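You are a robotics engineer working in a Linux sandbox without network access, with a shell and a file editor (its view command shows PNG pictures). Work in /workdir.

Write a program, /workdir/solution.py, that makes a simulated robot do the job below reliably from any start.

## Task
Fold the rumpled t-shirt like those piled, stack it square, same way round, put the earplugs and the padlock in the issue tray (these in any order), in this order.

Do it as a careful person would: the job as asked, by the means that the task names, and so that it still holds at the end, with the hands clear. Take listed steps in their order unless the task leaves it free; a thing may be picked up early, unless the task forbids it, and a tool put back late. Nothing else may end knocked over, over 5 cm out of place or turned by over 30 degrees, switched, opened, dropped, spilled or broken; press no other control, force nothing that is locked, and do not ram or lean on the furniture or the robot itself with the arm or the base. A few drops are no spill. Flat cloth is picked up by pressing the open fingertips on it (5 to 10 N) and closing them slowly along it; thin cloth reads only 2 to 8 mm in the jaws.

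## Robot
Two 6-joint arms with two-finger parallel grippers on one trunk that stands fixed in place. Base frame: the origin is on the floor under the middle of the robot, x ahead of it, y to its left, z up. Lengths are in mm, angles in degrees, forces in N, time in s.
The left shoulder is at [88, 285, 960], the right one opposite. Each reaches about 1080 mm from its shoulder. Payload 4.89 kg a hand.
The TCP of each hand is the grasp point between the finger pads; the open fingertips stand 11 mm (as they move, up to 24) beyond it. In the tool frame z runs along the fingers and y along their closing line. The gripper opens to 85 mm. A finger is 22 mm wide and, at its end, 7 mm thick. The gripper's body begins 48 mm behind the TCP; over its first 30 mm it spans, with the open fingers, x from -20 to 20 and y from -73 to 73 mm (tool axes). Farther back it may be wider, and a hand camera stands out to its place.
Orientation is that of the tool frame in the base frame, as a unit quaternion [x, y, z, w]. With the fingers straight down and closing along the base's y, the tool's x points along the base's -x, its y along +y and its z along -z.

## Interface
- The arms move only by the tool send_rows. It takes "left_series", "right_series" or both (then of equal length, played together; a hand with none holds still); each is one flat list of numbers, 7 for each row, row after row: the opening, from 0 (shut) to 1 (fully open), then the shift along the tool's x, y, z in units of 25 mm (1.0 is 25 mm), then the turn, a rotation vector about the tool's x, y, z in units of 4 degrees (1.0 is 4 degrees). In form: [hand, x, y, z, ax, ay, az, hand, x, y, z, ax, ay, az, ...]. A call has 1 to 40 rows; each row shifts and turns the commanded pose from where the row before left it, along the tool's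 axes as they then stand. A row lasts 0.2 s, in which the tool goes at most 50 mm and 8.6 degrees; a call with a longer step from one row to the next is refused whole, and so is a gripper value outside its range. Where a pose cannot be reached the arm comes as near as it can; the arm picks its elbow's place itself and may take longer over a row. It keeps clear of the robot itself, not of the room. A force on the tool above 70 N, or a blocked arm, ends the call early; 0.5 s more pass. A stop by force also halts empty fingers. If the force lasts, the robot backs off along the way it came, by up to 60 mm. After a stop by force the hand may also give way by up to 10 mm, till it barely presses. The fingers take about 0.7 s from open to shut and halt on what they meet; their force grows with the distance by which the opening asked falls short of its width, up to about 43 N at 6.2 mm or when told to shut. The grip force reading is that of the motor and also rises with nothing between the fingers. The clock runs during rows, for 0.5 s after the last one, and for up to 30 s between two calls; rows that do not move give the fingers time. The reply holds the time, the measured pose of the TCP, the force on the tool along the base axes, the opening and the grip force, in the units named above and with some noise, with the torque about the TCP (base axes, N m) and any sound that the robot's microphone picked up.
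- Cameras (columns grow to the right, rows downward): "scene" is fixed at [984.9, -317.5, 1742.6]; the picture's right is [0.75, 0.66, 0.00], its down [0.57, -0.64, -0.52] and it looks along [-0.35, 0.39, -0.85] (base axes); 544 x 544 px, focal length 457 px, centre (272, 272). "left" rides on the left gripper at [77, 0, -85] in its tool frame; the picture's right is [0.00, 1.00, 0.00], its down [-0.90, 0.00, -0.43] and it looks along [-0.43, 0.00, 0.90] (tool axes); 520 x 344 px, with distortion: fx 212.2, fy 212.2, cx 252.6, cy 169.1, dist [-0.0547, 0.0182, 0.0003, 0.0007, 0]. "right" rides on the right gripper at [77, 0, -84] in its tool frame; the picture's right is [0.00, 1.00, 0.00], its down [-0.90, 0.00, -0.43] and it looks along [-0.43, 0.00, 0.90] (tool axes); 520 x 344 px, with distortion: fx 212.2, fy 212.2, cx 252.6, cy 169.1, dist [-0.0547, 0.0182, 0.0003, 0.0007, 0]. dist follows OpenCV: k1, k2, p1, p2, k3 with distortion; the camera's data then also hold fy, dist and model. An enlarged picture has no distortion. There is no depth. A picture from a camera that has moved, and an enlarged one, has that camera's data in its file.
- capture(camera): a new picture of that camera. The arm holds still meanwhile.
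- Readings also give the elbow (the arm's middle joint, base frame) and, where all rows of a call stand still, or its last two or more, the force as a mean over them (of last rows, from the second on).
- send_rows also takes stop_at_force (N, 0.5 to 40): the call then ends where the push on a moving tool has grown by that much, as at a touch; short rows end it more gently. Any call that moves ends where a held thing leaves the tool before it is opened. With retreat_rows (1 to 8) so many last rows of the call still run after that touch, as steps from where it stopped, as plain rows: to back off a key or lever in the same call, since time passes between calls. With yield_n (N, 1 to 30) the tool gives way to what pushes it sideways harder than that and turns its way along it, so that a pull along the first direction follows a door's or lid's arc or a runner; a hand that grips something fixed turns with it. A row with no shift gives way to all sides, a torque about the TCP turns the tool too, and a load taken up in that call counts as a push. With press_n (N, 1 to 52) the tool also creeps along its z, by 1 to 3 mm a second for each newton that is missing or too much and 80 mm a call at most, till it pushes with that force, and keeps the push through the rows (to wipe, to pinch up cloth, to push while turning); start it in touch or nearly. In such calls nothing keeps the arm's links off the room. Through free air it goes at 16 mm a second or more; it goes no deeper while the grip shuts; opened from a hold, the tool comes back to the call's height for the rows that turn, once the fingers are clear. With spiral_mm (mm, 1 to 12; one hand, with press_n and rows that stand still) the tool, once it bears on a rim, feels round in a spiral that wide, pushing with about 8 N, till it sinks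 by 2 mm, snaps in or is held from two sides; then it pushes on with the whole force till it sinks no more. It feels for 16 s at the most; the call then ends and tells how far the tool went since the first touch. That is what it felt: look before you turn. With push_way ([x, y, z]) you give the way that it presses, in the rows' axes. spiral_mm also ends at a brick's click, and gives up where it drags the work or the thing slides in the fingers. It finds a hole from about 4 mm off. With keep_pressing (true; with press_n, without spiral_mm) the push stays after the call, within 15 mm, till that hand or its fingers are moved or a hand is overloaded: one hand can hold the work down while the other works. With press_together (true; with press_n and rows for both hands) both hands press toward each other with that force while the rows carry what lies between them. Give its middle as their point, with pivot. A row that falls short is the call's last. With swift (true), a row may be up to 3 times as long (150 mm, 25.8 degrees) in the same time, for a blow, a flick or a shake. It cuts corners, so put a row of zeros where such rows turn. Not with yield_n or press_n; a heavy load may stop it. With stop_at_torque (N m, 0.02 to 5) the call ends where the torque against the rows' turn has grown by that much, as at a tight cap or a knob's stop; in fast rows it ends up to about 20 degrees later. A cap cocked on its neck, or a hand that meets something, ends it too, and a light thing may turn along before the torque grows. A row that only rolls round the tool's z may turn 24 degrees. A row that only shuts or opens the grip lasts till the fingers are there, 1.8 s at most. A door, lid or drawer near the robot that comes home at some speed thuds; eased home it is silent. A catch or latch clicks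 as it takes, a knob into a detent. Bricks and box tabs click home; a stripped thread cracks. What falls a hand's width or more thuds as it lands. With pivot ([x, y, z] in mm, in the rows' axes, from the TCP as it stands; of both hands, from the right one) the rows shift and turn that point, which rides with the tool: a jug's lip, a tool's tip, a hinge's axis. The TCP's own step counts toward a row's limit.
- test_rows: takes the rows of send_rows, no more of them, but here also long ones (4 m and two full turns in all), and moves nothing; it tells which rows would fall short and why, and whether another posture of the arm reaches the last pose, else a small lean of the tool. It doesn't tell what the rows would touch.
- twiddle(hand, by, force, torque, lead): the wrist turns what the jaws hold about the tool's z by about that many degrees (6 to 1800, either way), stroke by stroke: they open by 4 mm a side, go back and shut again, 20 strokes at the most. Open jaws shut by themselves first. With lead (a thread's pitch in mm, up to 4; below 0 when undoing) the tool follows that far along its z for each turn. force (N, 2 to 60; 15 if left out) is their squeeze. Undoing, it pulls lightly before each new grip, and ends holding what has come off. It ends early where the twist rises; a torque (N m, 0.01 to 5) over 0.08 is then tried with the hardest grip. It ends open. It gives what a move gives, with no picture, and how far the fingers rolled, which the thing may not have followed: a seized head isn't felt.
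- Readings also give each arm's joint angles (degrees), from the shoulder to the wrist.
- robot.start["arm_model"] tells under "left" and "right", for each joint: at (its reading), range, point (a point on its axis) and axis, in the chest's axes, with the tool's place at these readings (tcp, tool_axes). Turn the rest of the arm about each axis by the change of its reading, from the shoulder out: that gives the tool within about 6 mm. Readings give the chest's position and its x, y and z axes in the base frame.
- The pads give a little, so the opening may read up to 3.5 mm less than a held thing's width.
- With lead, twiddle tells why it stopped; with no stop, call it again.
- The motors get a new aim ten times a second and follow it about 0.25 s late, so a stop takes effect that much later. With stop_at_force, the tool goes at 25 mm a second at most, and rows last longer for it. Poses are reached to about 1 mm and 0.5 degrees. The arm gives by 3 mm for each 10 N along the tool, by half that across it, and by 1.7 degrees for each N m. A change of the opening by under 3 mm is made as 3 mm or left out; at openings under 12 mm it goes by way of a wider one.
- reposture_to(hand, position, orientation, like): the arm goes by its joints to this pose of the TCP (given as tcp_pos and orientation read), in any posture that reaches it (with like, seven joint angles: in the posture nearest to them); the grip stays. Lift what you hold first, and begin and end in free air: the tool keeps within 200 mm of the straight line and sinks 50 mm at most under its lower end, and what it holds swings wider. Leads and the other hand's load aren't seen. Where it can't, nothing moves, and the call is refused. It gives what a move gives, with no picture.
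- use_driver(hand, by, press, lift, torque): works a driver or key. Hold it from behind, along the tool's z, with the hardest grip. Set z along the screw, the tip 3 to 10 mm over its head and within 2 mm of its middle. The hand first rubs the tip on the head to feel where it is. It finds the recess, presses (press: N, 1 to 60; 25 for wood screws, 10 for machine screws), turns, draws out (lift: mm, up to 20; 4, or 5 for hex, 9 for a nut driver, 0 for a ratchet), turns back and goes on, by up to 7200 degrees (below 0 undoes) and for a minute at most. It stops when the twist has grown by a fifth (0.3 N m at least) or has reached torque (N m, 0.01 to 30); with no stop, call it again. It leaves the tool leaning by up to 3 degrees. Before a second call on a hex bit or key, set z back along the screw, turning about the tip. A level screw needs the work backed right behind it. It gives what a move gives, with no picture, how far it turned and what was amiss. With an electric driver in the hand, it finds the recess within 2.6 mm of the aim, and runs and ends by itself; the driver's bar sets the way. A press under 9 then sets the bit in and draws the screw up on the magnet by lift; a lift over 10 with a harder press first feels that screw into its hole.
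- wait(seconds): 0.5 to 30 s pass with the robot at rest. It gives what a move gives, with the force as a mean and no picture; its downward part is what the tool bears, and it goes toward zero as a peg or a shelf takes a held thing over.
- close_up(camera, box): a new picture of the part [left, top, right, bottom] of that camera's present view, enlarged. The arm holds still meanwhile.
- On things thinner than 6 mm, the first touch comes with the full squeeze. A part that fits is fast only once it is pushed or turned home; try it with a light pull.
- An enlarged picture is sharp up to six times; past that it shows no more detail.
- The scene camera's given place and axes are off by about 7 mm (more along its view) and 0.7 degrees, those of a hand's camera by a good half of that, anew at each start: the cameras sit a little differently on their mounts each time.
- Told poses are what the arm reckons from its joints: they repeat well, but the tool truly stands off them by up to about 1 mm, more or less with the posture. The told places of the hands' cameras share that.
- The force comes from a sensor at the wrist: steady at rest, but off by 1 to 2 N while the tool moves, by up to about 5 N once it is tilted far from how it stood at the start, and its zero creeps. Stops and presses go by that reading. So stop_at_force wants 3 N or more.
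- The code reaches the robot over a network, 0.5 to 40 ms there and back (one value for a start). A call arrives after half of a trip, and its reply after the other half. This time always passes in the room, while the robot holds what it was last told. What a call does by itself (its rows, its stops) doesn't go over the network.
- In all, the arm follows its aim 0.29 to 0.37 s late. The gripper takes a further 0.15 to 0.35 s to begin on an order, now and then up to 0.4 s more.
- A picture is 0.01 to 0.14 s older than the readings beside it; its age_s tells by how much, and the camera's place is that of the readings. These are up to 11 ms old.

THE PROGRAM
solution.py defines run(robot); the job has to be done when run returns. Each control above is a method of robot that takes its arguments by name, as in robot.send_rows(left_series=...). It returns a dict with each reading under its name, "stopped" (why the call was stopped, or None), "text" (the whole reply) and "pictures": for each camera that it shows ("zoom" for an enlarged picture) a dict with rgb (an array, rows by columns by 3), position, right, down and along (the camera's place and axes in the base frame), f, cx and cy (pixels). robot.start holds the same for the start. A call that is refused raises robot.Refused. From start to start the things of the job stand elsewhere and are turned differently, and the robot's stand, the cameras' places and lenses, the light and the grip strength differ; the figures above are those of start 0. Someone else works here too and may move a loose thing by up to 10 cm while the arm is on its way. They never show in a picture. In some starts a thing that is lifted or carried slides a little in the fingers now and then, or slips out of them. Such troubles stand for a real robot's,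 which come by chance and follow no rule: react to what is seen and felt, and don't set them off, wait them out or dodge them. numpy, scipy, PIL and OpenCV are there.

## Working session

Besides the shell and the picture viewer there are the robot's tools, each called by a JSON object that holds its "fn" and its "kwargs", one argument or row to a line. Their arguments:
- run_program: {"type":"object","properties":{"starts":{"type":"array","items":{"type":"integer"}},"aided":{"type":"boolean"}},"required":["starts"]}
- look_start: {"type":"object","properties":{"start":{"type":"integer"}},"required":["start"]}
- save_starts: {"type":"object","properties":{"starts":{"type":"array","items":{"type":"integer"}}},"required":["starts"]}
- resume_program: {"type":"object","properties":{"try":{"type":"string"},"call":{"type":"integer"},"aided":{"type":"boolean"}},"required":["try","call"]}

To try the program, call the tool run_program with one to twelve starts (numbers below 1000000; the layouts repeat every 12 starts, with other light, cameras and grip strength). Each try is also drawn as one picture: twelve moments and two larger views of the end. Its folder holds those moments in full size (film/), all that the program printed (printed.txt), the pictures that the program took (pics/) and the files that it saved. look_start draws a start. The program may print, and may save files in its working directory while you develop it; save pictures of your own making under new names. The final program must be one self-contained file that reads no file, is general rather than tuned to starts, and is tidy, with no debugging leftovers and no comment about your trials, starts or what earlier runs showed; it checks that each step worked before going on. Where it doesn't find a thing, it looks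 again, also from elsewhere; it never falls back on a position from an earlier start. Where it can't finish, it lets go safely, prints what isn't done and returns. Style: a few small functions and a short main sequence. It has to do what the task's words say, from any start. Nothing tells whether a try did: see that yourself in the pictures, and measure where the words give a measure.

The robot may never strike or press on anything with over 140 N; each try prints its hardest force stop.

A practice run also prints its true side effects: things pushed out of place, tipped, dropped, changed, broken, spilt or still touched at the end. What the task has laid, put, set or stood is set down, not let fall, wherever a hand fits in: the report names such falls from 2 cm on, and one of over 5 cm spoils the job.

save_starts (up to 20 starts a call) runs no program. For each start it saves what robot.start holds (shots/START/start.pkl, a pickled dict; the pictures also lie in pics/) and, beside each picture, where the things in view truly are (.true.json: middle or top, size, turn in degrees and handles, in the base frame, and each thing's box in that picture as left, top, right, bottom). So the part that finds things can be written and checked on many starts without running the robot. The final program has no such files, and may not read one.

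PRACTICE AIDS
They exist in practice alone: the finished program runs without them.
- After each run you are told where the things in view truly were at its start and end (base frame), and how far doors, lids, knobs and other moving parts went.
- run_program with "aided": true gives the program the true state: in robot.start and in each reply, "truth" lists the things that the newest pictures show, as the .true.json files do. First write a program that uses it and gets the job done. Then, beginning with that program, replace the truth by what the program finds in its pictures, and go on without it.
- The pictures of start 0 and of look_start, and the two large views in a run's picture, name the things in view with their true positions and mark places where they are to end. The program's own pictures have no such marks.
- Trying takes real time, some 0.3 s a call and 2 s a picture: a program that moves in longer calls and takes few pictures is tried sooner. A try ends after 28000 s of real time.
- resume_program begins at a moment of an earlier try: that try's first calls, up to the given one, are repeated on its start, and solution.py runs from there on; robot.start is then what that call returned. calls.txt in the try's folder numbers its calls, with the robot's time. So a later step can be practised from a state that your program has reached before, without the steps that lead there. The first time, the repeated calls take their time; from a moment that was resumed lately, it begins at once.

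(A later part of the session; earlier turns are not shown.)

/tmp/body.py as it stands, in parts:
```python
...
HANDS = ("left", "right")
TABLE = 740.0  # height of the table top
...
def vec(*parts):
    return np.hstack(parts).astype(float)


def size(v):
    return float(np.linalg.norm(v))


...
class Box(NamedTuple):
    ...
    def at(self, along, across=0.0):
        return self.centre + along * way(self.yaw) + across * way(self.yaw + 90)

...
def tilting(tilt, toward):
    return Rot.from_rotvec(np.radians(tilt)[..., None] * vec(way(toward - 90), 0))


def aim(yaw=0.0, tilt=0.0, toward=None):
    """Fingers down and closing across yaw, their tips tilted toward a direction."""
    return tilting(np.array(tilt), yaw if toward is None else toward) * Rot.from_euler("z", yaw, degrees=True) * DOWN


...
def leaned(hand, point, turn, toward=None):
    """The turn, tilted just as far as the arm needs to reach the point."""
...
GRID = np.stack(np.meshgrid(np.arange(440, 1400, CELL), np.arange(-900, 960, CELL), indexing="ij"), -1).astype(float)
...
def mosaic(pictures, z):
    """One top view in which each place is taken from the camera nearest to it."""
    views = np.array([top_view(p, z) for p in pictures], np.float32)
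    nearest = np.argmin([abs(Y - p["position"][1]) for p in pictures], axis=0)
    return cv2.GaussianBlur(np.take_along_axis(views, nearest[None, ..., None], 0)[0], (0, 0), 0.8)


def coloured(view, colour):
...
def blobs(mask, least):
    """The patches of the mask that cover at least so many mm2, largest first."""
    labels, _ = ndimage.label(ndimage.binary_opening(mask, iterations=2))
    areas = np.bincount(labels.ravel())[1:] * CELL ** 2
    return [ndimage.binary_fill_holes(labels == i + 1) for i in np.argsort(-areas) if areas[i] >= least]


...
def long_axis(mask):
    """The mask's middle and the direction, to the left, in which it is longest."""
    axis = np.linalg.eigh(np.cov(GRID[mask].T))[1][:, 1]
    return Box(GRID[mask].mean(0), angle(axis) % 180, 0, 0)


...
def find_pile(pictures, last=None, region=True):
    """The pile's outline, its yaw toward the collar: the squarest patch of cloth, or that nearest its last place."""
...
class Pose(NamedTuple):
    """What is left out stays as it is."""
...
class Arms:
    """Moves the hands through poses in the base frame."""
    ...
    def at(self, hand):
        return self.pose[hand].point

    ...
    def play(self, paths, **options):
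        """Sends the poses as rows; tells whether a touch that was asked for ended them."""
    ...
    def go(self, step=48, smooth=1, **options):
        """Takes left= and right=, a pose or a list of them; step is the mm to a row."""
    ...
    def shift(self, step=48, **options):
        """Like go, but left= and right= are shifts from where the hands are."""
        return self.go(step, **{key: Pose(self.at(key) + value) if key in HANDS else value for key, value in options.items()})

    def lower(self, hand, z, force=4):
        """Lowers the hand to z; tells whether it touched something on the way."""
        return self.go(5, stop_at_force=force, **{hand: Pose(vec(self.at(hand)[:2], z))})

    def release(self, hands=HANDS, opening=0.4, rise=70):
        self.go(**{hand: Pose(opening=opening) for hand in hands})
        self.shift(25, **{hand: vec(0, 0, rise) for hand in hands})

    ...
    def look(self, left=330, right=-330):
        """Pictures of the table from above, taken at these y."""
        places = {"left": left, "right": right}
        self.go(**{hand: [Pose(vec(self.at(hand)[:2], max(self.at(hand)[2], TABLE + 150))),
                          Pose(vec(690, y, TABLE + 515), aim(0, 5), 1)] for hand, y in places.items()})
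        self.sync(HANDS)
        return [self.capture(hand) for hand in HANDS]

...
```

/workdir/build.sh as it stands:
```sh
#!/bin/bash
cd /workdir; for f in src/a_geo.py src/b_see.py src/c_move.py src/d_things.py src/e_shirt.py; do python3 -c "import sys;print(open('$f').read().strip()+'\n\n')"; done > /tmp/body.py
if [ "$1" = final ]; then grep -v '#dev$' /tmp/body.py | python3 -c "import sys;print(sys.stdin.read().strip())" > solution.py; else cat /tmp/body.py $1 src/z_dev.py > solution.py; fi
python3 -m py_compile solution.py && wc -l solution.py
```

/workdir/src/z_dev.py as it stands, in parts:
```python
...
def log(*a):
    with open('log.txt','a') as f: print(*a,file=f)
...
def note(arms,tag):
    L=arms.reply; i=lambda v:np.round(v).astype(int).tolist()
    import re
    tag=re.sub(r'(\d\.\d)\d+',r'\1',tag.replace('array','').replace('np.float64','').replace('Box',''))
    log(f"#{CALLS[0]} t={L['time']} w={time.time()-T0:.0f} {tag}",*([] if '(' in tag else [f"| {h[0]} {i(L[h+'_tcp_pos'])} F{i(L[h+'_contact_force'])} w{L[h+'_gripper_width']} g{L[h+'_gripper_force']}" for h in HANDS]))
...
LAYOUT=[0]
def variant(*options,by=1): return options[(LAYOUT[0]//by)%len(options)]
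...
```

View /workdir/pics/t.png

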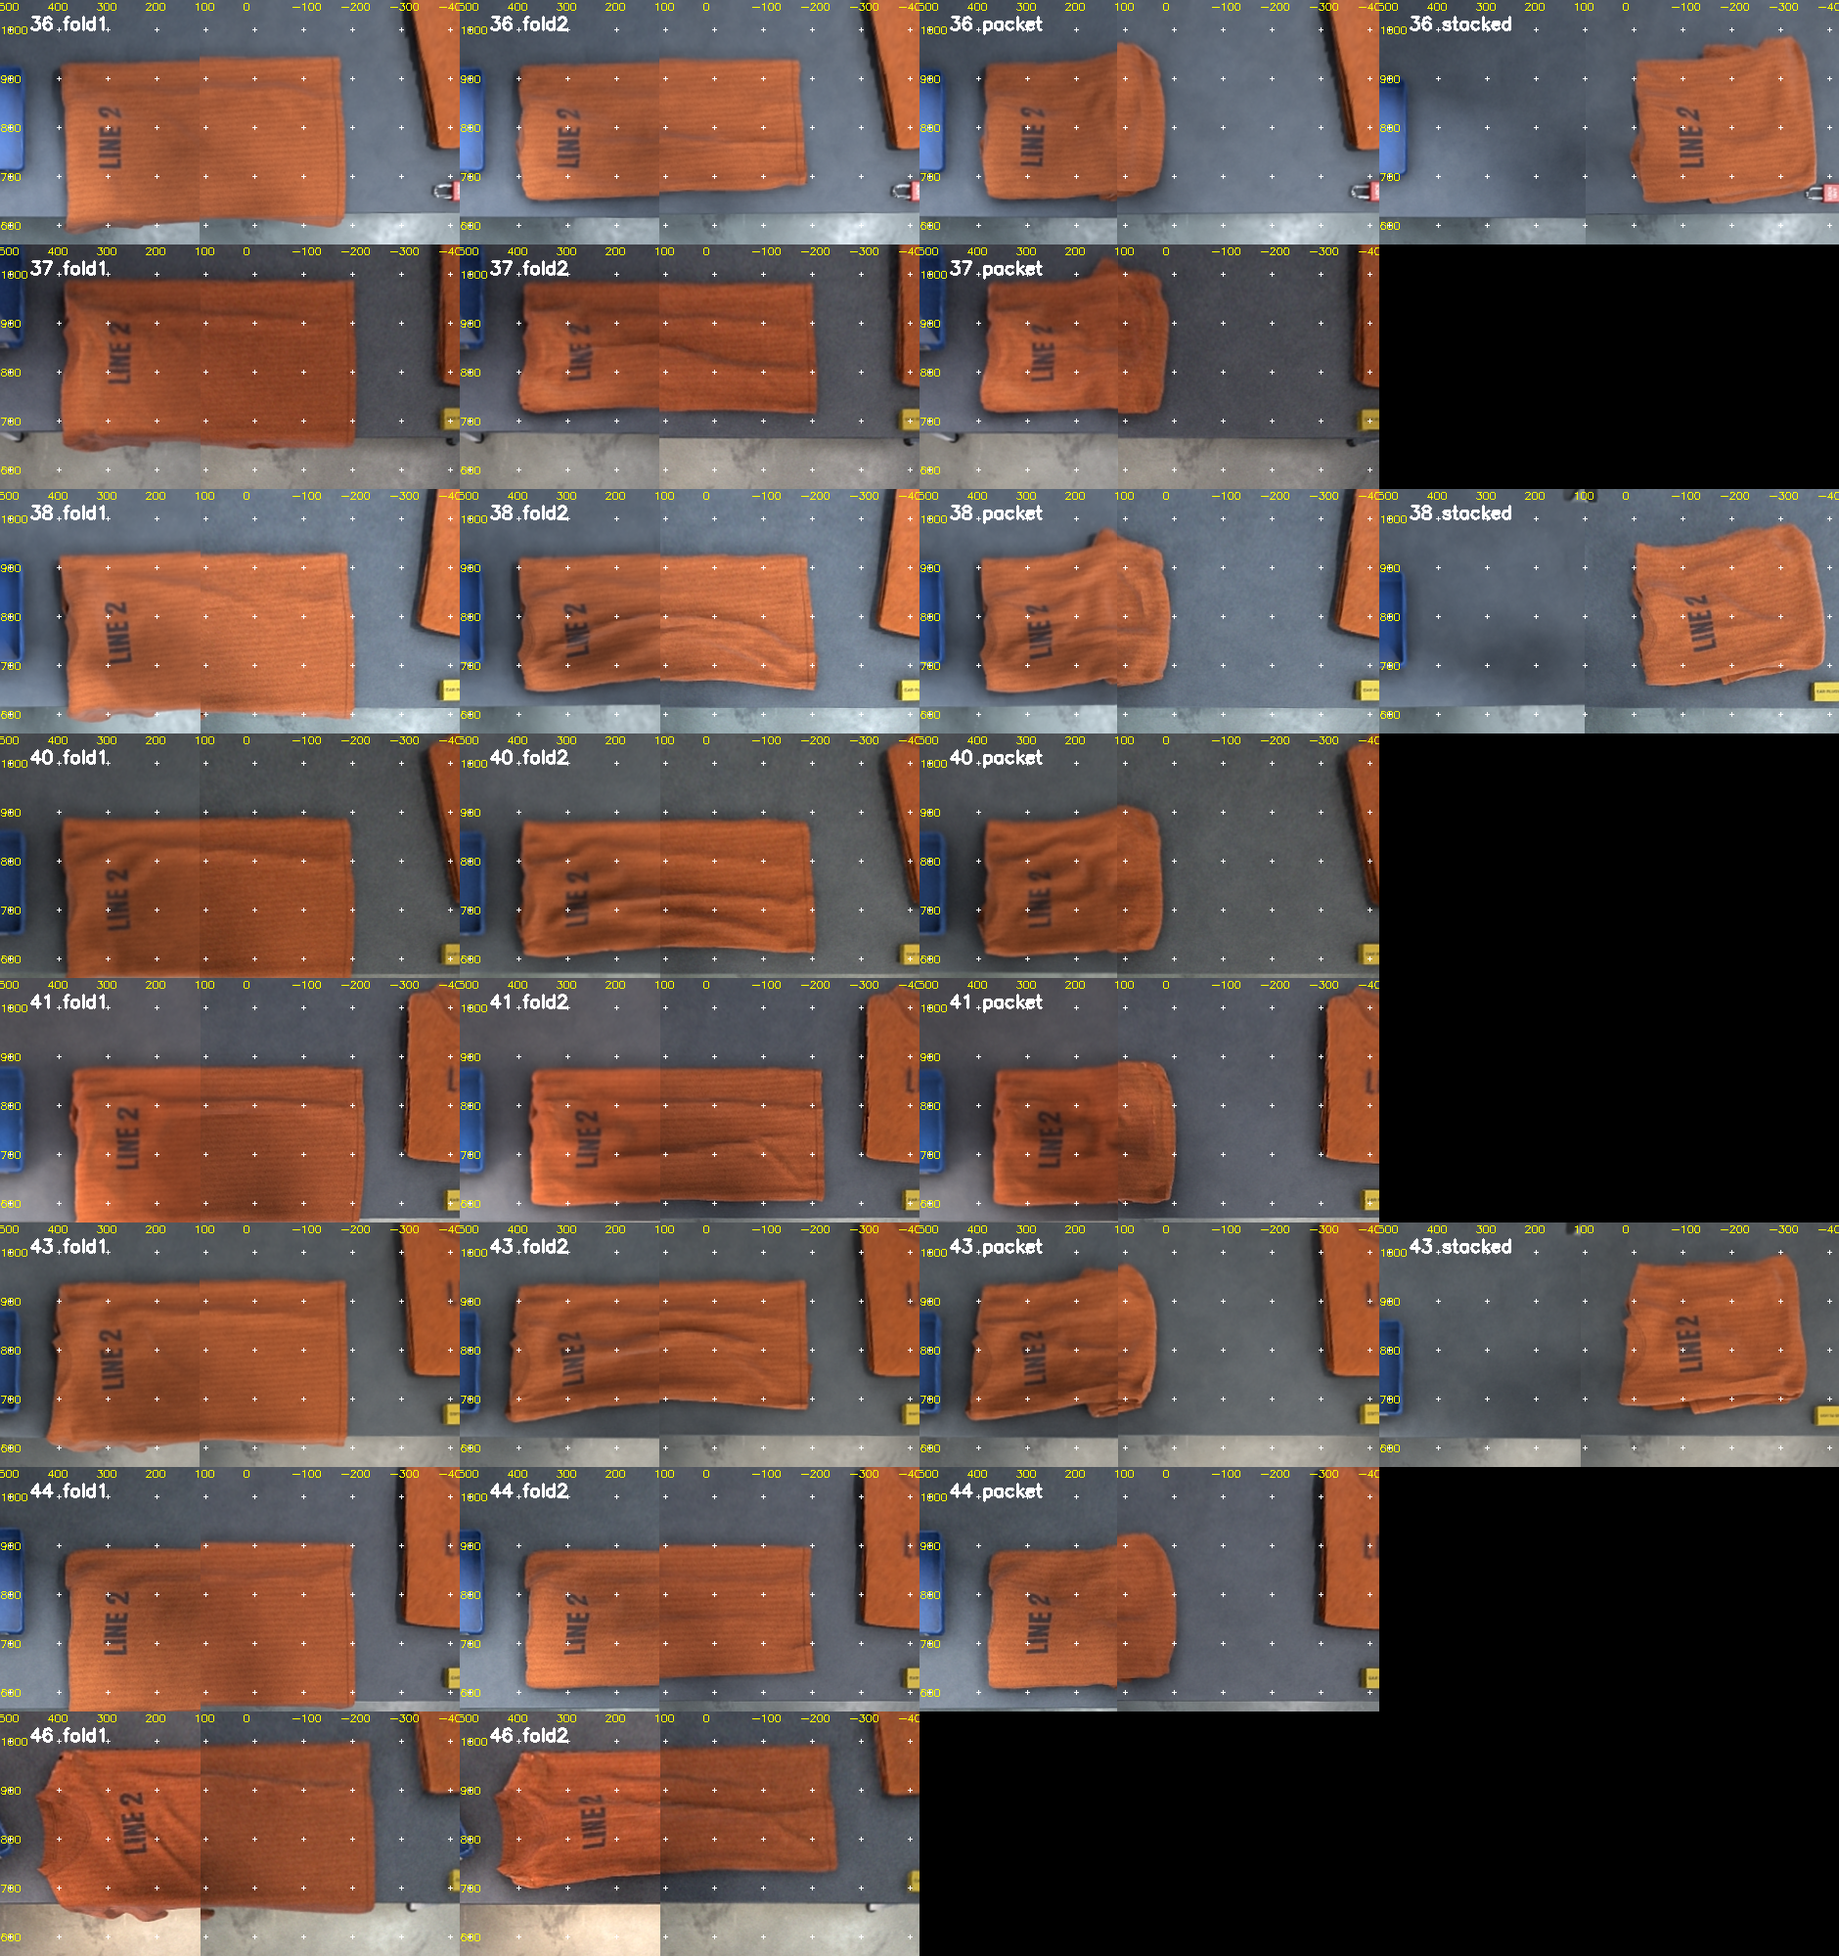

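```bash
cd /workdir; for s in 39 45 47 46 40 41 37; do echo "--- $s"; grep -m1 -B5 -A1 "FAILED" runs/014_start$s/log.txt | cut -c1-235; done
```

```text
--- 39
#83 t=105.6 w=518 shut | l [925, 328, 997] F[0, -1, 0] w4.8 g38.1 | r [690, 238, 766] F[-1, -1, 7] w2.8 g5.5
#87 t=114.5 w=707 taut | l [775, 274, 1337] F[0, -10, 0] w5.2 g37.9 | r [786, -267, 1336] F[-1, 6, 0] w4.0 g9.9
    hang own [[803, -253, 1319], [793, -249, 857], [815, 274, 802], [814, 278, 1244]] neck [748, 268, 1146] open 0.09 top 1355.0
#90 t=124.3 w=950 laid | l [506, 324, 719] F[1, -10, 1] w5.2 g37.3 | r [504, -223, 721] F[-1, 7, 1] w4.0 g10.8
  stopped: stopped in row 1 (right hand): the force on the tool passed its limit at 70 N (the readings are from after the stop); the commanded pose is now the measured one
#91 t=125.7 w=987 FAILED spread: stopped in row 1 (right hand): the force on the tool passed its limit at 70 N (the readings are from after the stop); the commanded pose is now the measured one
#93 t=129.0 w=1025 == (return_pile)
--- 45
#26 t=15.5 w=38 padlock (centre=([ 723., -427.]), yaw=-81.8, length=46.9, width=44.7) seen (centre=([ 723., -428.]), yaw=-81.8, length=46.1, width=43.5)
#29 t=20.7 w=46 gripped | l [690, 329, 1254] F[0, 0, 0] w85.2 g0.0 | r [721, -426, 767] F[1, -1, 1] w39.9 g23.3
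#31 t=25.5 w=57 set down | l [690, 329, 1254] F[0, 0, 0] w85.2 g0.0 | r [708, -508, 767] F[0, 0, 0] w39.9 g24.5
#41 t=36.5 w=78 earplugs (centre=([ 724., -287.]), yaw=-74.0, length=63.5, width=46.2) seen (centre=([ 723., -279.]), yaw=-71.5, length=64.6, width=42.4)
#43 t=37.7 w=81 earplugs (centre=([ 723., -279.]), yaw=-71.5, length=64.6, width=42.4) seen (centre=([ 723., -280.]), yaw=-73.3, length=65.2, width=42.4)
#45 t=40.6 w=85 FAILED move_item: the fingers met something at the earplugs | l [690, 330, 1256] F[0, 1, 0] w85.2 g0.1 | r [722, -281, 780] F[0, 0, 3] w63.3 g0.4
#52 t=50.4 w=99 earplugs (centre=([ 734., -258.]), yaw=-66.0, length=64.1, width=46.4) seen (centre=([ 733., -251.]), yaw=-67.3, length=64.9, width=43.0)
--- 47
#87 t=115.9 w=888 line ([768. 358.] [ 833. -199.] 561)
#90 t=123.2 w=953 touch | l [770, 332, 769] F[0, -1, 2] w42.8 g0.4 | r [831, -175, 765] F[0, 0, 2] w43.2 g0.1
#91 t=128.8 w=1063 shut | l [770, 332, 770] F[-1, -1, 8] w7.5 g5.9 | r [831, -175, 766] F[-1, 0, 6] w4.4 g7.7
  stopped: stopped in row 11 (left hand): the held thing left the tool; the commanded pose is now the measured one
#94 t=137.2 w=1254 taut | l [494, 426, 1198] F[-1, -1, 1] w0.0 g17.3 | r [494, -170, 1196] F[0, 0, -1] w4.0 g7.6
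#94 t=137.2 w=1254 FAILED tuck_far_side: the left hand holds nothing | l [494, 426, 1198] F[-1, -1, 1] w0.0 g17.3 | r [494, -170, 1196] F[0, 0, -1] w4.0 g7.6
#98 t=147.4 w=1513 == (return_pile)
--- 46
#116 t=185.2 w=1941 strip (centre=([854.,  97.]), yaw=92.3, length=(676.8), width=(260.9))
#116 t=185.2 w=1941 across ([734. 100.] [980. 111.] 247)
#119 t=193.3 w=2015 touch | l [757, 62, 769] F[2, 0, 2] w42.4 g0.3 | r [959, 71, 769] F[0, 0, 2] w43.2 g0.9
#120 t=197.4 w=2107 shut | l [758, 80, 770] F[2, 0, 7] w4.4 g27.0 | r [961, 91, 769] F[0, -1, 8] w3.6 g27.0
  text: ['right hand out of reach, approached as far as the arm can: row 6 (row 6: the arm would meet the other arm; short by 7.0 mm and 3.0 degrees)']
#121 t=199.2 w=2156 FAILED tuck_lower_half: a pose is out of reach | l [750, 137, 834] F[2, 0, 0] w4.4 g26.8 | r [962, 141, 828] F[-1, 0, 0] w3.2 g26.4
#126 t=209.3 w=2352 == (return_pile)
--- 40
    staged pile [863, -230, 768] -79.0
    staged pile0 [879, -227, 749] -82.0
#150 t=231.9 w=2587 squeezed | l [789, -78, 771] F[0, 1, -1] w25.7 g0.1 | r [854, -399, 773] F[0, 0, 0] w25.1 g0.2
#151 t=239.8 w=2610 turned | l [619, -248, 773] F[-5, 0, -1] w25.7 g0.1 | r [921, -203, 774] F[5, -1, 1] w25.1 g0.0
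  text: ['left hand out of reach, approached as far as the arm can: row 3 (row 3: the arm would meet the other arm; short by 16.0 mm and 0.0 degrees)']
#153 t=241.9 w=2615 FAILED stack: a pose is out of reach | l [608, -248, 817] F[0, 0, -1] w25.7 g0.0 | r [931, -203, 833] F[0, 0, 0] w25.1 g0.1
  text: ['left hand out of reach, approached as far as the arm can: row 1 (row 1: the arm would meet the other arm; short by 16.0 mm and 0.0 degrees)']
--- 41
#33 t=23.0 w=48 gripped | l [690, 330, 1255] F[0, 0, 0] w85.1 g0.1 | r [621, -281, 768] F[0, 0, 1] w40.3 g31.3
#35 t=28.3 w=58 set down | l [691, 330, 1255] F[0, 0, 0] w85.1 g0.1 | r [607, -511, 768] F[0, 0, 1] w40.3 g32.0
#45 t=38.5 w=76 earplugs (centre=([ 620., -193.]), yaw=-90.0, length=64.0, width=42.0) seen (centre=([ 624., -189.]), yaw=-90.0, length=64.0, width=42.0)
#47 t=39.6 w=79 earplugs (centre=([ 624., -189.]), yaw=-90.0, length=64.0, width=42.0) seen (centre=([ 624., -189.]), yaw=-90.0, length=64.0, width=42.0)
#50 t=44.2 w=85 gripped | l [690, 330, 1255] F[0, 0, 0] w85.1 g0.2 | r [623, -191, 767] F[0, 0, 0] w0.0 g25.6
#50 t=44.2 w=85 FAILED move_item: the right hand holds nothing | l [690, 330, 1255] F[0, 0, 0] w85.1 g0.2 | r [623, -191, 767] F[0, 0, 0] w0.0 g25.6
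#57 t=53.0 w=99 earplugs (centre=([ 629., -133.]), yaw=-90.0, length=68.0, width=44.0) seen (centre=([ 635., -128.]), yaw=-86.8, length=65.5, width=42.9)
--- 37
    turned pile0 [870, -176, 749] -4.0
#155 t=253.8 w=2614 across ([715.  87.] [1006.   83.] 291)
#158 t=262.4 w=2701 touch | l [748, 49, 778] F[-1, 0, 0] w42.5 g0.3 | r [975, 42, 774] F[-1, -1, 3] w43.2 g0.5
#159 t=268.1 w=2844 shut | l [750, 48, 775] F[-2, -1, 7] w6.5 g8.7 | r [976, 43, 774] F[-2, 0, 6] w3.5 g37.5
  text: ['left hand out of reach, approached as far as the arm can: row 14 (row 14: the arm would meet the other arm; short by 10.0 mm and 0.0 degrees)']
#160 t=272.4 w=2929 FAILED stack: a pose is out of reach | l [741, -126, 833] F[0, 0, -1] w6.0 g7.4 | r [982, -135, 832] F[-2, -1, 0] w3.5 g37.8
#165 t=280.4 w=3058 == (return_pile)
```

```bash
cd /workdir; cat dev/vis.py | head -60; ls runs/005_start0/pics runs/006_start0/pics runs/002_start8/pics | grep png | tr '\n' ' '; grep -n "g=\|g =\|GR\|grip" dev/e3.py dev/e4.py | head -20; for s in $(seq 36 47); do echo $s $(grep " shut " runs/014_start$s/log.txt | sed -E 's/.*\| l .* (w[0-9.]+ g[0-9.]+) \| r .* (w[0-9.]+ g[0-9.]+)/[\1 \2]/' | tr -d 'wg'); done;  grep -B6 "FAILED tuck" runs/014_start45/log.txt | cut -c1-200
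```

```text
import numpy as np, cv2, json, pickle
from PIL import Image
def load(path):
    p=json.load(open(path.replace('.png','.json')))
    p['rgb']=np.array(Image.open(path).convert('RGB'))
    return p
def project(p,P):
    P=np.asarray(P,float)-np.asarray(p['position'])
    z=P@np.asarray(p['along']); z=np.where(z>1,z,np.nan)
    x=P@np.asarray(p['right'])/z; y=P@np.asarray(p['down'])/z
    if p.get('dist') is not None:
        k1,k2,p1,p2,k3=p['dist']; r2=x*x+y*y
        r2=np.where(r2<3.5,r2,np.nan)
        k=1+k1*r2+k2*r2*r2+k3*r2**3
        x,y=x*k+2*p1*x*y+p2*(r2+2*x*x), y*k+p1*(r2+2*y*y)+2*p2*x*y
    return np.stack([p['cx']+p['f']*x,p['cy']+p.get('fy',p['f'])*y],-1)
def ortho(p,z=740,x0=300,x1=1600,y0=-1000,y1=1000,s=2.0):
    # picture: up = +x, left = +y
    xs=np.arange(x1,x0,-s); ys=np.arange(y1,y0,-s)
    X,Y=np.meshgrid(xs,ys,indexing='ij')
    uv=np.nan_to_num(project(p,np.stack([X,Y,np.full_like(X,z)],-1)),nan=-9).astype(np.float32)
    return cv2.remap(p['rgb'],uv[...,0]-.5,uv[...,1]-.5,cv2.INTER_CUBIC)
def grid(im,x0=300,x1=1600,y0=-1000,y1=1000,s=2.0,step=100):
    im=np.ascontiguousarray(im)
    for x in range(int(np.ceil(x0/step))*step,int(x1),step):
        r=int((x1-x)/s); 
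        cv2.putText(im,str(x),(0,r+4),0,.35,(255,255,0),1)
        for y in range(int(np.ceil(y0/step))*step,int(y1),step):
            cv2.drawMarker(im,(int((y1-y)/s),r),(255,255,255),cv2.MARKER_CROSS,5,1)
    for y in range(int(np.ceil(y0/step))*step,int(y1),step):
        cv2.putText(im,str(y),(int((y1-y)/s)-12,10),0,.35,(255,255,0),1)
    return im
def sheet(ims,cols,path,scale=1):
    h=max(i.shape[0] for i in ims); w=max(i.shape[1] for i in ims)
    rows=(len(ims)+cols-1)//cols
    M=np.zeros((rows*h,cols*w,3),np.uint8)
    for k,i in enumerate(ims): M[(k//cols)*h:(k//cols)*h+i.shape[0],(k%cols)*w:(k%cols)*w+i.shape[1]]=i
    if scale!=1: M=cv2.resize(M,None,fx=scale,fy=scale,interpolation=cv2.INTER_AREA)
    Image.fromarray(M).save(path)
000_left.png 000_right.png 000_scene.png 002_left.png 003_right.png 004_zoom.png 005_zoom.png 007_right.png 008_zoom.png 011_zoom.png 000_left.png 000_right.png 000_scene.png 002_scene.png 003_left.png 004_right.png 005_zoom.png 006_zoom.png 026_scene.png 027_right.png 031_right.png 035_scene.png 037_scene.png 040_scene.png 045_scene.png 046_left.png 047_right.png 055_scene.png 059_scene.png 063_scene.png 064_left.png 065_right.png 070_scene.png 074_scene.png 075_left.png 076_right.png 081_scene.png 085_scene.png 089_scene.png 090_left.png 091_right.png 097_scene.png 098_left.png 099_right.png 000_left.png 000_right.png 000_scene.png 002_scene.png 003_left.png 004_right.png 005_zoom.png 007_right.png 008_zoom.png 010_right.png 011_zoom.png 019_scene.png 020_left.png 021_right.png 022_zoom.png 36 [6.8 11.8 85.2 0.2] [6.4 10.7 3.2 8.2] [6.0 7.6 2.4 27.1] [7.2 7.9 5.2 4.4] [2.8 7.9 2.8 27.2] [5.2 22.1 2.4 26.9]
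37 [5.2 9.5 85.2 0.1] [4.8 7.4 2.0 37.6] [7.2 6.3 3.2 38.1] [7.5 6.5 5.5 6.9] [4.5 37.9 4.0 13.7] [6.5 8.7 3.5 37.5]
38 [6.4 13.5 85.1 0.1] [5.1 25.3 2.9 6.4] [6.7 4.5 6.1 3.1] [6.1 15.6 4.5 7.4] [7.2 6.5 6.7 5.3] [7.2 14.1 7.7 8.6]
39 [4.8 37.3 85.2 0.1] [4.8 38.1 2.8 5.5]
40 [5.3 42.5 85.1 0.0] [5.0 42.9 2.3 43.0] [4.0 43.0 3.3 42.6] [5.0 43.3 4.3 11.4] [6.3 5.4 5.6 6.9]
41 [6.1 18.4 85.1 0.2] [5.1 31.7 2.9 6.7] [6.4 8.1 6.4 5.0] [7.7 7.0 3.8 9.0] [7.0 7.1 6.4 5.9]
42 [6.9 17.3 85.1 0.1] [6.4 15.7 3.7 7.6]
43 [6.1 16.6 85.1 0.1] [5.8 15.3 3.2 3.3] [3.5 23.9 5.1 5.1] [7.7 10.4 3.8 23.8] [2.9 24.2 4.5 7.7] [4.8 24.0 3.5 23.7]
44 [6.0 14.8 85.2 0.1] [5.2 31.2 2.8 6.9] [4.0 31.6 4.4 9.2] [6.0 23.6 5.6 3.2] [5.6 21.6 4.4 10.7]
45 [3.9 23.5 82.8 0.0] [3.9 24.1 2.7 10.1] [6.3 7.3 7.2 6.4]
46 [5.6 15.9 85.2 0.0] [4.4 27.1 4.0 7.4] [4.4 8.0 3.6 26.5] [3.6 26.6 3.2 26.6] [4.4 27.0 3.6 27.0]
47 [4.4 16.1 85.2 0.0] [4.0 16.1 4.0 5.3] [7.5 5.9 4.4 7.7]
#106 t=143.8 w=1120 seam ([995. -27.] 88.6)
#106 t=143.8 w=1120 line ([884. 365.] [ 870. -206.] 571)
#109 t=150.9 w=1201 touch | l [885, 338, 768] F[0, 0, 2] w42.9 g0.5 | r [870, -182, 764] F[1, 0, 2] w42.9 g0.7
#110 t=156.6 w=1378 shut | l [886, 338, 769] F[-1, 1, 7] w6.3 g7.3 | r [870, -181, 766] F[-1, -1, 8] w7.2 g6.4
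  stopped: stopped in row 12 (right hand): the held thing left the tool; the commanded pose is now the measured one
#113 t=165.2 w=1658 taut | l [598, 431, 1194] F[0, 0, -1] w4.8 g24.0 | r [601, -192, 1196] F[0, 1, 0] w0.0 g15.7
#113 t=165.2 w=1658 FAILED tuck_far_side: the right hand holds nothing | l [598, 431, 1194] F[0, 0, -1] w4.8 g24.0 | r [601, -192, 1196] F[0, 1, 0] w0.0 g15.7
```

```bash
cd /workdir; cat > /tmp/probe.py <<'E'
def armprobe(robot,arms):
    def test(L,R):
        series={}
        for h,path in (('left',L),('right',R)):
            cur=arms.pose[h]; rows=[]
            for p,t in path:
                t=leaned(h,p,t); b=cur.turn.inv(); rows+=[.6,*b.apply(p-cur.point)/25,*(b*t).as_rotvec(degrees=True)/4]; cur=Pose(p,t)
            series[h+'_series']=[float(v) for v in rows]
        t=robot.test_rows(**series)['text']
        return '.' if 'every row is in reach' in t else 'X' if 'other arm' in t else 'r'
    xe=variant(575,620,675)
    for name,tl in (('-20/22',aim(-20,22)),('-20/22+15',tilting(np.array(15.),-90)*aim(-20,22)),('-20/22+30',tilting(np.array(30.),-90)*aim(-20,22)),('-35/25',aim(-35,25)),('-45/30',aim(-45,30)),('-30/35',aim(-30,35))):
        out=[]
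        for gap in (230,190,150):
            o=''
            for y,z in ((-340,820),(-240,840),(-130,840),(-40,830),(60,770),(140,840),(220,900)):
                l,r=vec(xe+180-gap/2,y,z),vec(xe+180+gap/2,y,z)
                o+=test([(l+[0,300,0],tl),(l,tl)],[(r,aim(20)),(r,aim(20))])
            out.append(o)
        log('pair',xe,name,out)
def run(robot):
    arms=Arms(robot); log('wall',time.time()%10000)
    P=arms.look(); pile=find_pile(P)
    if LAYOUT[0]<3: return armprobe(robot,arms)
    heap=long_axis(next(m for m in blobs(coloured(mosaic(P,762),'orange'),30000) if size(GRID[m].mean(0)-pile.centre)>200))
    def rows(ops,dz=0,**o):
        arms.play({h:[Pose(arms.at(h)+vec(0,0,dz),arms.pose[h].turn,w) for w in ops] for h in HANDS},**o); note(arms,f'   rows {ops} {dz} {list(o.values())}')
    for i,(a,b) in enumerate((((180,-74),(-150,0)),((185,20),(-60,45)))):
        spots={'left':(heap.at(*a),heap.yaw,0),'right':(heap.at(*b),heap.yaw,0)}
        arms.go(**{h:[Pose(vec(p,TABLE+130),aim(y),.5),Pose(vec(p,TABLE+75))] for h,(p,y,_) in spots.items()})
        for h in HANDS: arms.lower(h,TABLE+8)
        v=(LAYOUT[0]+3*i+i)%6; log('variant',v)
        if v==0: rows([0],press_n=7); log(arms.reply['text'][:900]); rows([.045,0]); rows([.09,0])
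        if v==1: rows([0],press_n=7); rows([.15,0],press_n=7)
        if v==2: rows([.42,.34,.27,.2,.15,.1,.06],press_n=7); rows([0])
        if v==3: rows([.06],press_n=7); rows([0],4)
        if v==4: rows([.15],press_n=7); rows([.15],3); rows([0])
        if v==5: rows([0],press_n=7); rows([0],3); rows([.06]); rows([0])
        arms.shift(left=vec(0,0,40),right=vec(0,0,40)); note(arms,'lifted')
        arms.shift(left=vec(0,0,-35),right=vec(0,0,-35)); arms.release()
    log('wall',time.time()%10000)
E
./build.sh /tmp/probe.py; ls runs/014_start39/film; grep -n "bench\|laid" runs/014_start39/log.txt | cut -c1-200
```

```text
840 solution.py
00_0s.png
01_16s.png
02_33s.png
03_51s.png
04_69s.png
05_86s.png
06_106s.png
07_123s.png
08_148s.png
09_177s.png
10_212s.png
11_243s.png
2:#10 t=6.5 w=14 bench (574.0 -654.0 415.0) (centre=([ 925., -401.]), yaw=4.8, length=358.1, width=291.0)
28:#90 t=124.3 w=950 laid | l [506, 324, 719] F[1, -10, 1] w5.2 g37.3 | r [504, -223, 721] F[-1, 7, 1] w4.0 g10.8
```

{"fn": "run_program", "kwargs": {
  "starts": [24,25,26],
  "aided": true
}}

```text
start 24: the program ran to its end; ended at 3 s after 129 calls; force stops 0; side effects: none; picture: runs/015_start24/film.png
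truly, at the start (base frame, mm): rumpled orange t-shirt middle [859.0, 139.0, 759.0], its own corners (two of the hem, then the upper outer ends) [[758.0, 264.0, 743.0], [861.0, 79.0, 755.0], [821.0, 199.0, 741.0], [827.0, 369.0, 741.0]], the middle of its top edge [894.0, 227.0, 742.0], 26% lying open; earplugs middle [666.0, -253.0, 751.0], turned -71.0 degrees; issue tray top [812.0, 546.0, 744.0], turned -70.0 degrees; padlock middle [685.0, -85.0, 750.0], turned 17.0 degrees
truly, at the end (base frame, mm): rumpled orange t-shirt middle [859.0, 139.0, 759.0], its own corners (two of the hem, then the upper outer ends) [[758.0, 264.0, 743.0], [861.0, 79.0, 755.0], [821.0, 199.0, 741.0], [827.0, 369.0, 741.0]], the middle of its top edge [894.0, 227.0, 742.0], 26% lying open; earplugs middle [666.0, -253.0, 751.0], turned -71.0 degrees; issue tray top [812.0, 546.0, 744.0], turned -70.0 degrees; padlock middle [685.0, -85.0, 750.0], turned 17.0 degrees

start 25: the program ran to its end; ended at 5 s after 129 calls; force stops 0; side effects: none; picture: runs/015_start25/film.png
truly, at the start (base frame, mm): rumpled orange t-shirt middle [867.0, 0.0, 759.0], its own corners (two of the hem, then the upper outer ends) [[783.0, 136.0, 743.0], [863.0, -60.0, 755.0], [837.0, 64.0, 741.0], [865.0, 232.0, 741.0]], the middle of its top edge [913.0, 83.0, 742.0], 25% lying open; earplugs middle [752.0, -313.0, 751.0], turned -88.0 degrees; issue tray top [941.0, 336.0, 744.0], turned -92.0 degrees; padlock middle [712.0, -486.0, 750.0], turned -170.0 degrees
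truly, at the end (base frame, mm): rumpled orange t-shirt middle [867.0, 0.0, 759.0], its own corners (two of the hem, then the upper outer ends) [[783.0, 136.0, 743.0], [863.0, -60.0, 755.0], [837.0, 64.0, 741.0], [865.0, 232.0, 741.0]], the middle of its top edge [913.0, 83.0, 742.0], 25% lying open; earplugs middle [752.0, -313.0, 751.0], turned -88.0 degrees; issue tray top [941.0, 336.0, 744.0], turned -92.0 degrees; padlock middle [712.0, -486.0, 750.0], turned -170.0 degrees

start 26: the program ran to its end; ended at 3 s after 129 calls; force stops 0; side effects: none; picture: runs/015_start26/film.png
truly, at the start (base frame, mm): rumpled orange t-shirt middle [821.0, 0.0, 759.0], its own corners (two of the hem, then the upper outer ends) [[756.0, 146.0, 743.0], [808.0, -59.0, 755.0], [800.0, 68.0, 741.0], [850.0, 230.0, 741.0]], the middle of its top edge [877.0, 75.0, 742.0], 26% lying open; earplugs middle [664.0, -359.0, 751.0], turned -95.0 degrees; issue tray top [810.0, 367.0, 744.0], turned -57.0 degrees; padlock middle [679.0, -541.0, 750.0], turned -178.0 degrees; folded orange t-shirt middle [931.0, -486.0, 769.0], turned -98.0 degrees
truly, at the end (base frame, mm): rumpled orange t-shirt middle [821.0, 0.0, 759.0], its own corners (two of the hem, then the upper outer ends) [[756.0, 146.0, 743.0], [808.0, -59.0, 755.0], [800.0, 68.0, 741.0], [850.0, 230.0, 741.0]], the middle of its top edge [877.0, 75.0, 742.0], 26% lying open; earplugs middle [664.0, -359.0, 751.0], turned -95.0 degrees; issue tray top [810.0, 367.0, 744.0], turned -57.0 degrees; padlock middle [679.0, -541.0, 750.0], turned -178.0 degrees
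```

{"fn": "run_program", "kwargs": {
  "starts": [3,4,5,6,7,8],
  "aided": true
}}

```text
start 3: the program ran to its end; ended at 43 s after 21 calls; force stops 0; side effects: none; picture: runs/016_start3/film.png
truly, at the start (base frame, mm): rumpled orange t-shirt middle [771.0, 103.0, 759.0], its own corners (two of the hem, then the upper outer ends) [[691.0, 241.0, 743.0], [764.0, 43.0, 755.0], [743.0, 168.0, 741.0], [776.0, 335.0, 741.0]], the middle of its top edge [819.0, 184.0, 742.0], 26% lying open; earplugs middle [630.0, -181.0, 751.0], turned -77.0 degrees; issue tray top [852.0, 445.0, 744.0], turned -107.0 degrees; padlock middle [636.0, -393.0, 750.0], turned -179.0 degrees; folded orange t-shirt middle [925.0, -392.0, 769.0], turned -86.0 degrees; folded orange t-shirt middle [941.0, -395.0, 749.0], turned -89.0 degrees
truly, at the end (base frame, mm): rumpled orange t-shirt middle [774.0, 102.0, 757.0], its own corners (two of the hem, then the upper outer ends) [[692.0, 240.0, 742.0], [769.0, 40.0, 754.0], [743.0, 167.0, 741.0], [791.0, 351.0, 741.0]], the middle of its top edge [820.0, 185.0, 741.0], 25% lying open; earplugs middle [630.0, -181.0, 751.0], turned -77.0 degrees; issue tray top [852.0, 445.0, 744.0], turned -107.0 degrees; padlock middle [636.0, -393.0, 750.0], turned -179.0 degrees; issue tray middle [852.0, 445.0, 757.0], turned -107.0 degrees

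start 4: the program ran to its end; ended at 43 s after 22 calls; force stops 0; side effects: none; picture: runs/016_start4/film.png
truly, at the start (base frame, mm): rumpled orange t-shirt middle [777.0, -17.0, 759.0], its own corners (two of the hem, then the upper outer ends) [[667.0, 100.0, 743.0], [784.0, -77.0, 755.0], [735.0, 40.0, 741.0], [729.0, 210.0, 741.0]], the middle of its top edge [805.0, 73.0, 742.0], 26% lying open; earplugs middle [643.0, -306.0, 751.0], turned -99.0 degrees; issue tray top [751.0, 359.0, 744.0], turned -60.0 degrees; padlock middle [640.0, -533.0, 750.0], turned -169.0 degrees; issue tray middle [751.0, 359.0, 757.0], turned -60.0 degrees; folded orange t-shirt middle [897.0, -508.0, 769.0], turned -79.0 degrees
truly, at the end (base frame, mm): rumpled orange t-shirt middle [780.0, -18.0, 757.0], its own corners (two of the hem, then the upper outer ends) [[668.0, 98.0, 742.0], [787.0, -79.0, 754.0], [735.0, 40.0, 741.0], [741.0, 227.0, 741.0]], the middle of its top edge [806.0, 74.0, 741.0], 25% lying open; earplugs middle [643.0, -306.0, 751.0], turned -99.0 degrees; issue tray top [751.0, 359.0, 744.0], turned -60.0 degrees; padlock middle [640.0, -533.0, 750.0], turned -169.0 degrees; issue tray middle [751.0, 359.0, 757.0], turned -60.0 degrees

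start 5: the program ran to its end; ended at 46 s after 23 calls; force stops 0; side effects: none; picture: runs/016_start5/film.png
truly, at the start (base frame, mm): rumpled orange t-shirt middle [726.0, 194.0, 759.0], its own corners (two of the hem, then the upper outer ends) [[620.0, 313.0, 743.0], [732.0, 133.0, 755.0], [686.0, 252.0, 741.0], [685.0, 422.0, 741.0]], the middle of its top edge [757.0, 283.0, 742.0], 26% lying open; earplugs middle [621.0, -187.0, 751.0], turned -90.0 degrees; issue tray top [769.0, 557.0, 744.0], turned -72.0 degrees; padlock middle [619.0, -295.0, 750.0], turned -178.0 degrees; folded orange t-shirt middle [860.0, -294.0, 769.0], turned -92.0 degrees; issue tray middle [769.0, 557.0, 757.0], turned -72.0 degrees; folded orange t-shirt middle [877.0, -305.0, 749.0], turned -95.0 degrees
truly, at the end (base frame, mm): rumpled orange t-shirt middle [730.0, 193.0, 757.0], its own corners (two of the hem, then the upper outer ends) [[623.0, 312.0, 742.0], [738.0, 132.0, 755.0], [686.0, 251.0, 741.0], [699.0, 436.0, 741.0]], the middle of its top edge [758.0, 284.0, 741.0], 25% lying open; earplugs middle [621.0, -187.0, 751.0], turned -90.0 degrees; issue tray top [769.0, 557.0, 744.0], turned -72.0 degrees; padlock middle [619.0, -295.0, 750.0], turned -178.0 degrees; issue tray middle [769.0, 557.0, 757.0], turned -72.0 degrees

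start 6: the program ran to its end; ended at 52 s after 23 calls; force stops 0; side effects: none; picture: runs/016_start6/film.png
truly, at the start (base frame, mm): rumpled orange t-shirt middle [846.0, 115.0, 759.0], its own corners (two of the hem, then the upper outer ends) [[754.0, 246.0, 743.0], [844.0, 54.0, 755.0], [812.0, 177.0, 741.0], [830.0, 346.0, 741.0]], the middle of its top edge [886.0, 200.0, 742.0], 26% lying open; earplugs middle [697.0, -318.0, 751.0], turned -79.0 degrees; issue tray top [881.0, 445.0, 744.0], turned -83.0 degrees; padlock middle [707.0, -433.0, 750.0], turned 176.0 degrees; issue tray middle [881.0, 445.0, 757.0], turned -83.0 degrees
truly, at the end (base frame, mm): rumpled orange t-shirt middle [848.0, 114.0, 757.0], its own corners (two of the hem, then the upper outer ends) [[756.0, 245.0, 742.0], [845.0, 53.0, 753.0], [812.0, 177.0, 741.0], [842.0, 349.0, 741.0]], the middle of its top edge [887.0, 200.0, 741.0], 25% lying open; earplugs middle [697.0, -318.0, 751.0], turned -79.0 degrees; issue tray top [881.0, 445.0, 744.0], turned -83.0 degrees; padlock middle [707.0, -433.0, 750.0], turned 176.0 degrees; issue tray middle [881.0, 445.0, 757.0], turned -83.0 degrees

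start 7: the program ran to its end; ended at 44 s after 23 calls; force stops 0; side effects: none; picture: runs/016_start7/film.png
truly, at the start (base frame, mm): rumpled orange t-shirt middle [792.0, 136.0, 759.0], its own corners (two of the hem, then the upper outer ends) [[678.0, 249.0, 743.0], [802.0, 76.0, 755.0], [748.0, 191.0, 741.0], [736.0, 361.0, 741.0]], the middle of its top edge [817.0, 227.0, 742.0], 25% lying open; earplugs middle [675.0, -257.0, 751.0], turned 127.0 degrees; issue tray top [770.0, 555.0, 744.0], turned -90.0 degrees; padlock middle [686.0, -355.0, 750.0], turned -174.0 degrees
truly, at the end (base frame, mm): rumpled orange t-shirt middle [796.0, 135.0, 757.0], its own corners (two of the hem, then the upper outer ends) [[680.0, 246.0, 742.0], [805.0, 75.0, 754.0], [748.0, 191.0, 741.0], [743.0, 381.0, 743.0]], the middle of its top edge [818.0, 228.0, 741.0], 25% lying open; earplugs middle [675.0, -257.0, 751.0], turned 127.0 degrees; issue tray top [770.0, 555.0, 744.0], turned -90.0 degrees; padlock middle [686.0, -355.0, 750.0], turned -174.0 degrees; issue tray middle [770.0, 555.0, 757.0], turned -90.0 degrees

start 8: the program ran to its end; ended at 45 s after 22 calls; force stops 0; side effects: none; picture: runs/016_start8/film.png
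truly, at the start (base frame, mm): rumpled orange t-shirt middle [728.0, 80.0, 759.0], its own corners (two of the hem, then the upper outer ends) [[628.0, 205.0, 743.0], [730.0, 20.0, 755.0], [690.0, 140.0, 741.0], [698.0, 311.0, 741.0]], the middle of its top edge [763.0, 168.0, 742.0], 25% lying open; earplugs middle [663.0, -265.0, 751.0], turned -82.0 degrees; issue tray top [820.0, 431.0, 744.0], turned -93.0 degrees; padlock middle [632.0, -387.0, 750.0], turned -178.0 degrees
truly, at the end (base frame, mm): rumpled orange t-shirt middle [730.0, 80.0, 757.0], its own corners (two of the hem, then the upper outer ends) [[629.0, 205.0, 742.0], [733.0, 18.0, 753.0], [690.0, 140.0, 741.0], [717.0, 329.0, 751.0]], the middle of its top edge [764.0, 168.0, 741.0], 26% lying open; earplugs middle [663.0, -265.0, 751.0], turned -82.0 degrees; issue tray top [820.0, 431.0, 744.0], turned -93.0 degrees; padlock middle [632.0, -387.0, 750.0], turned -178.0 degrees; issue tray middle [820.0, 431.0, 757.0], turned -93.0 degrees
```

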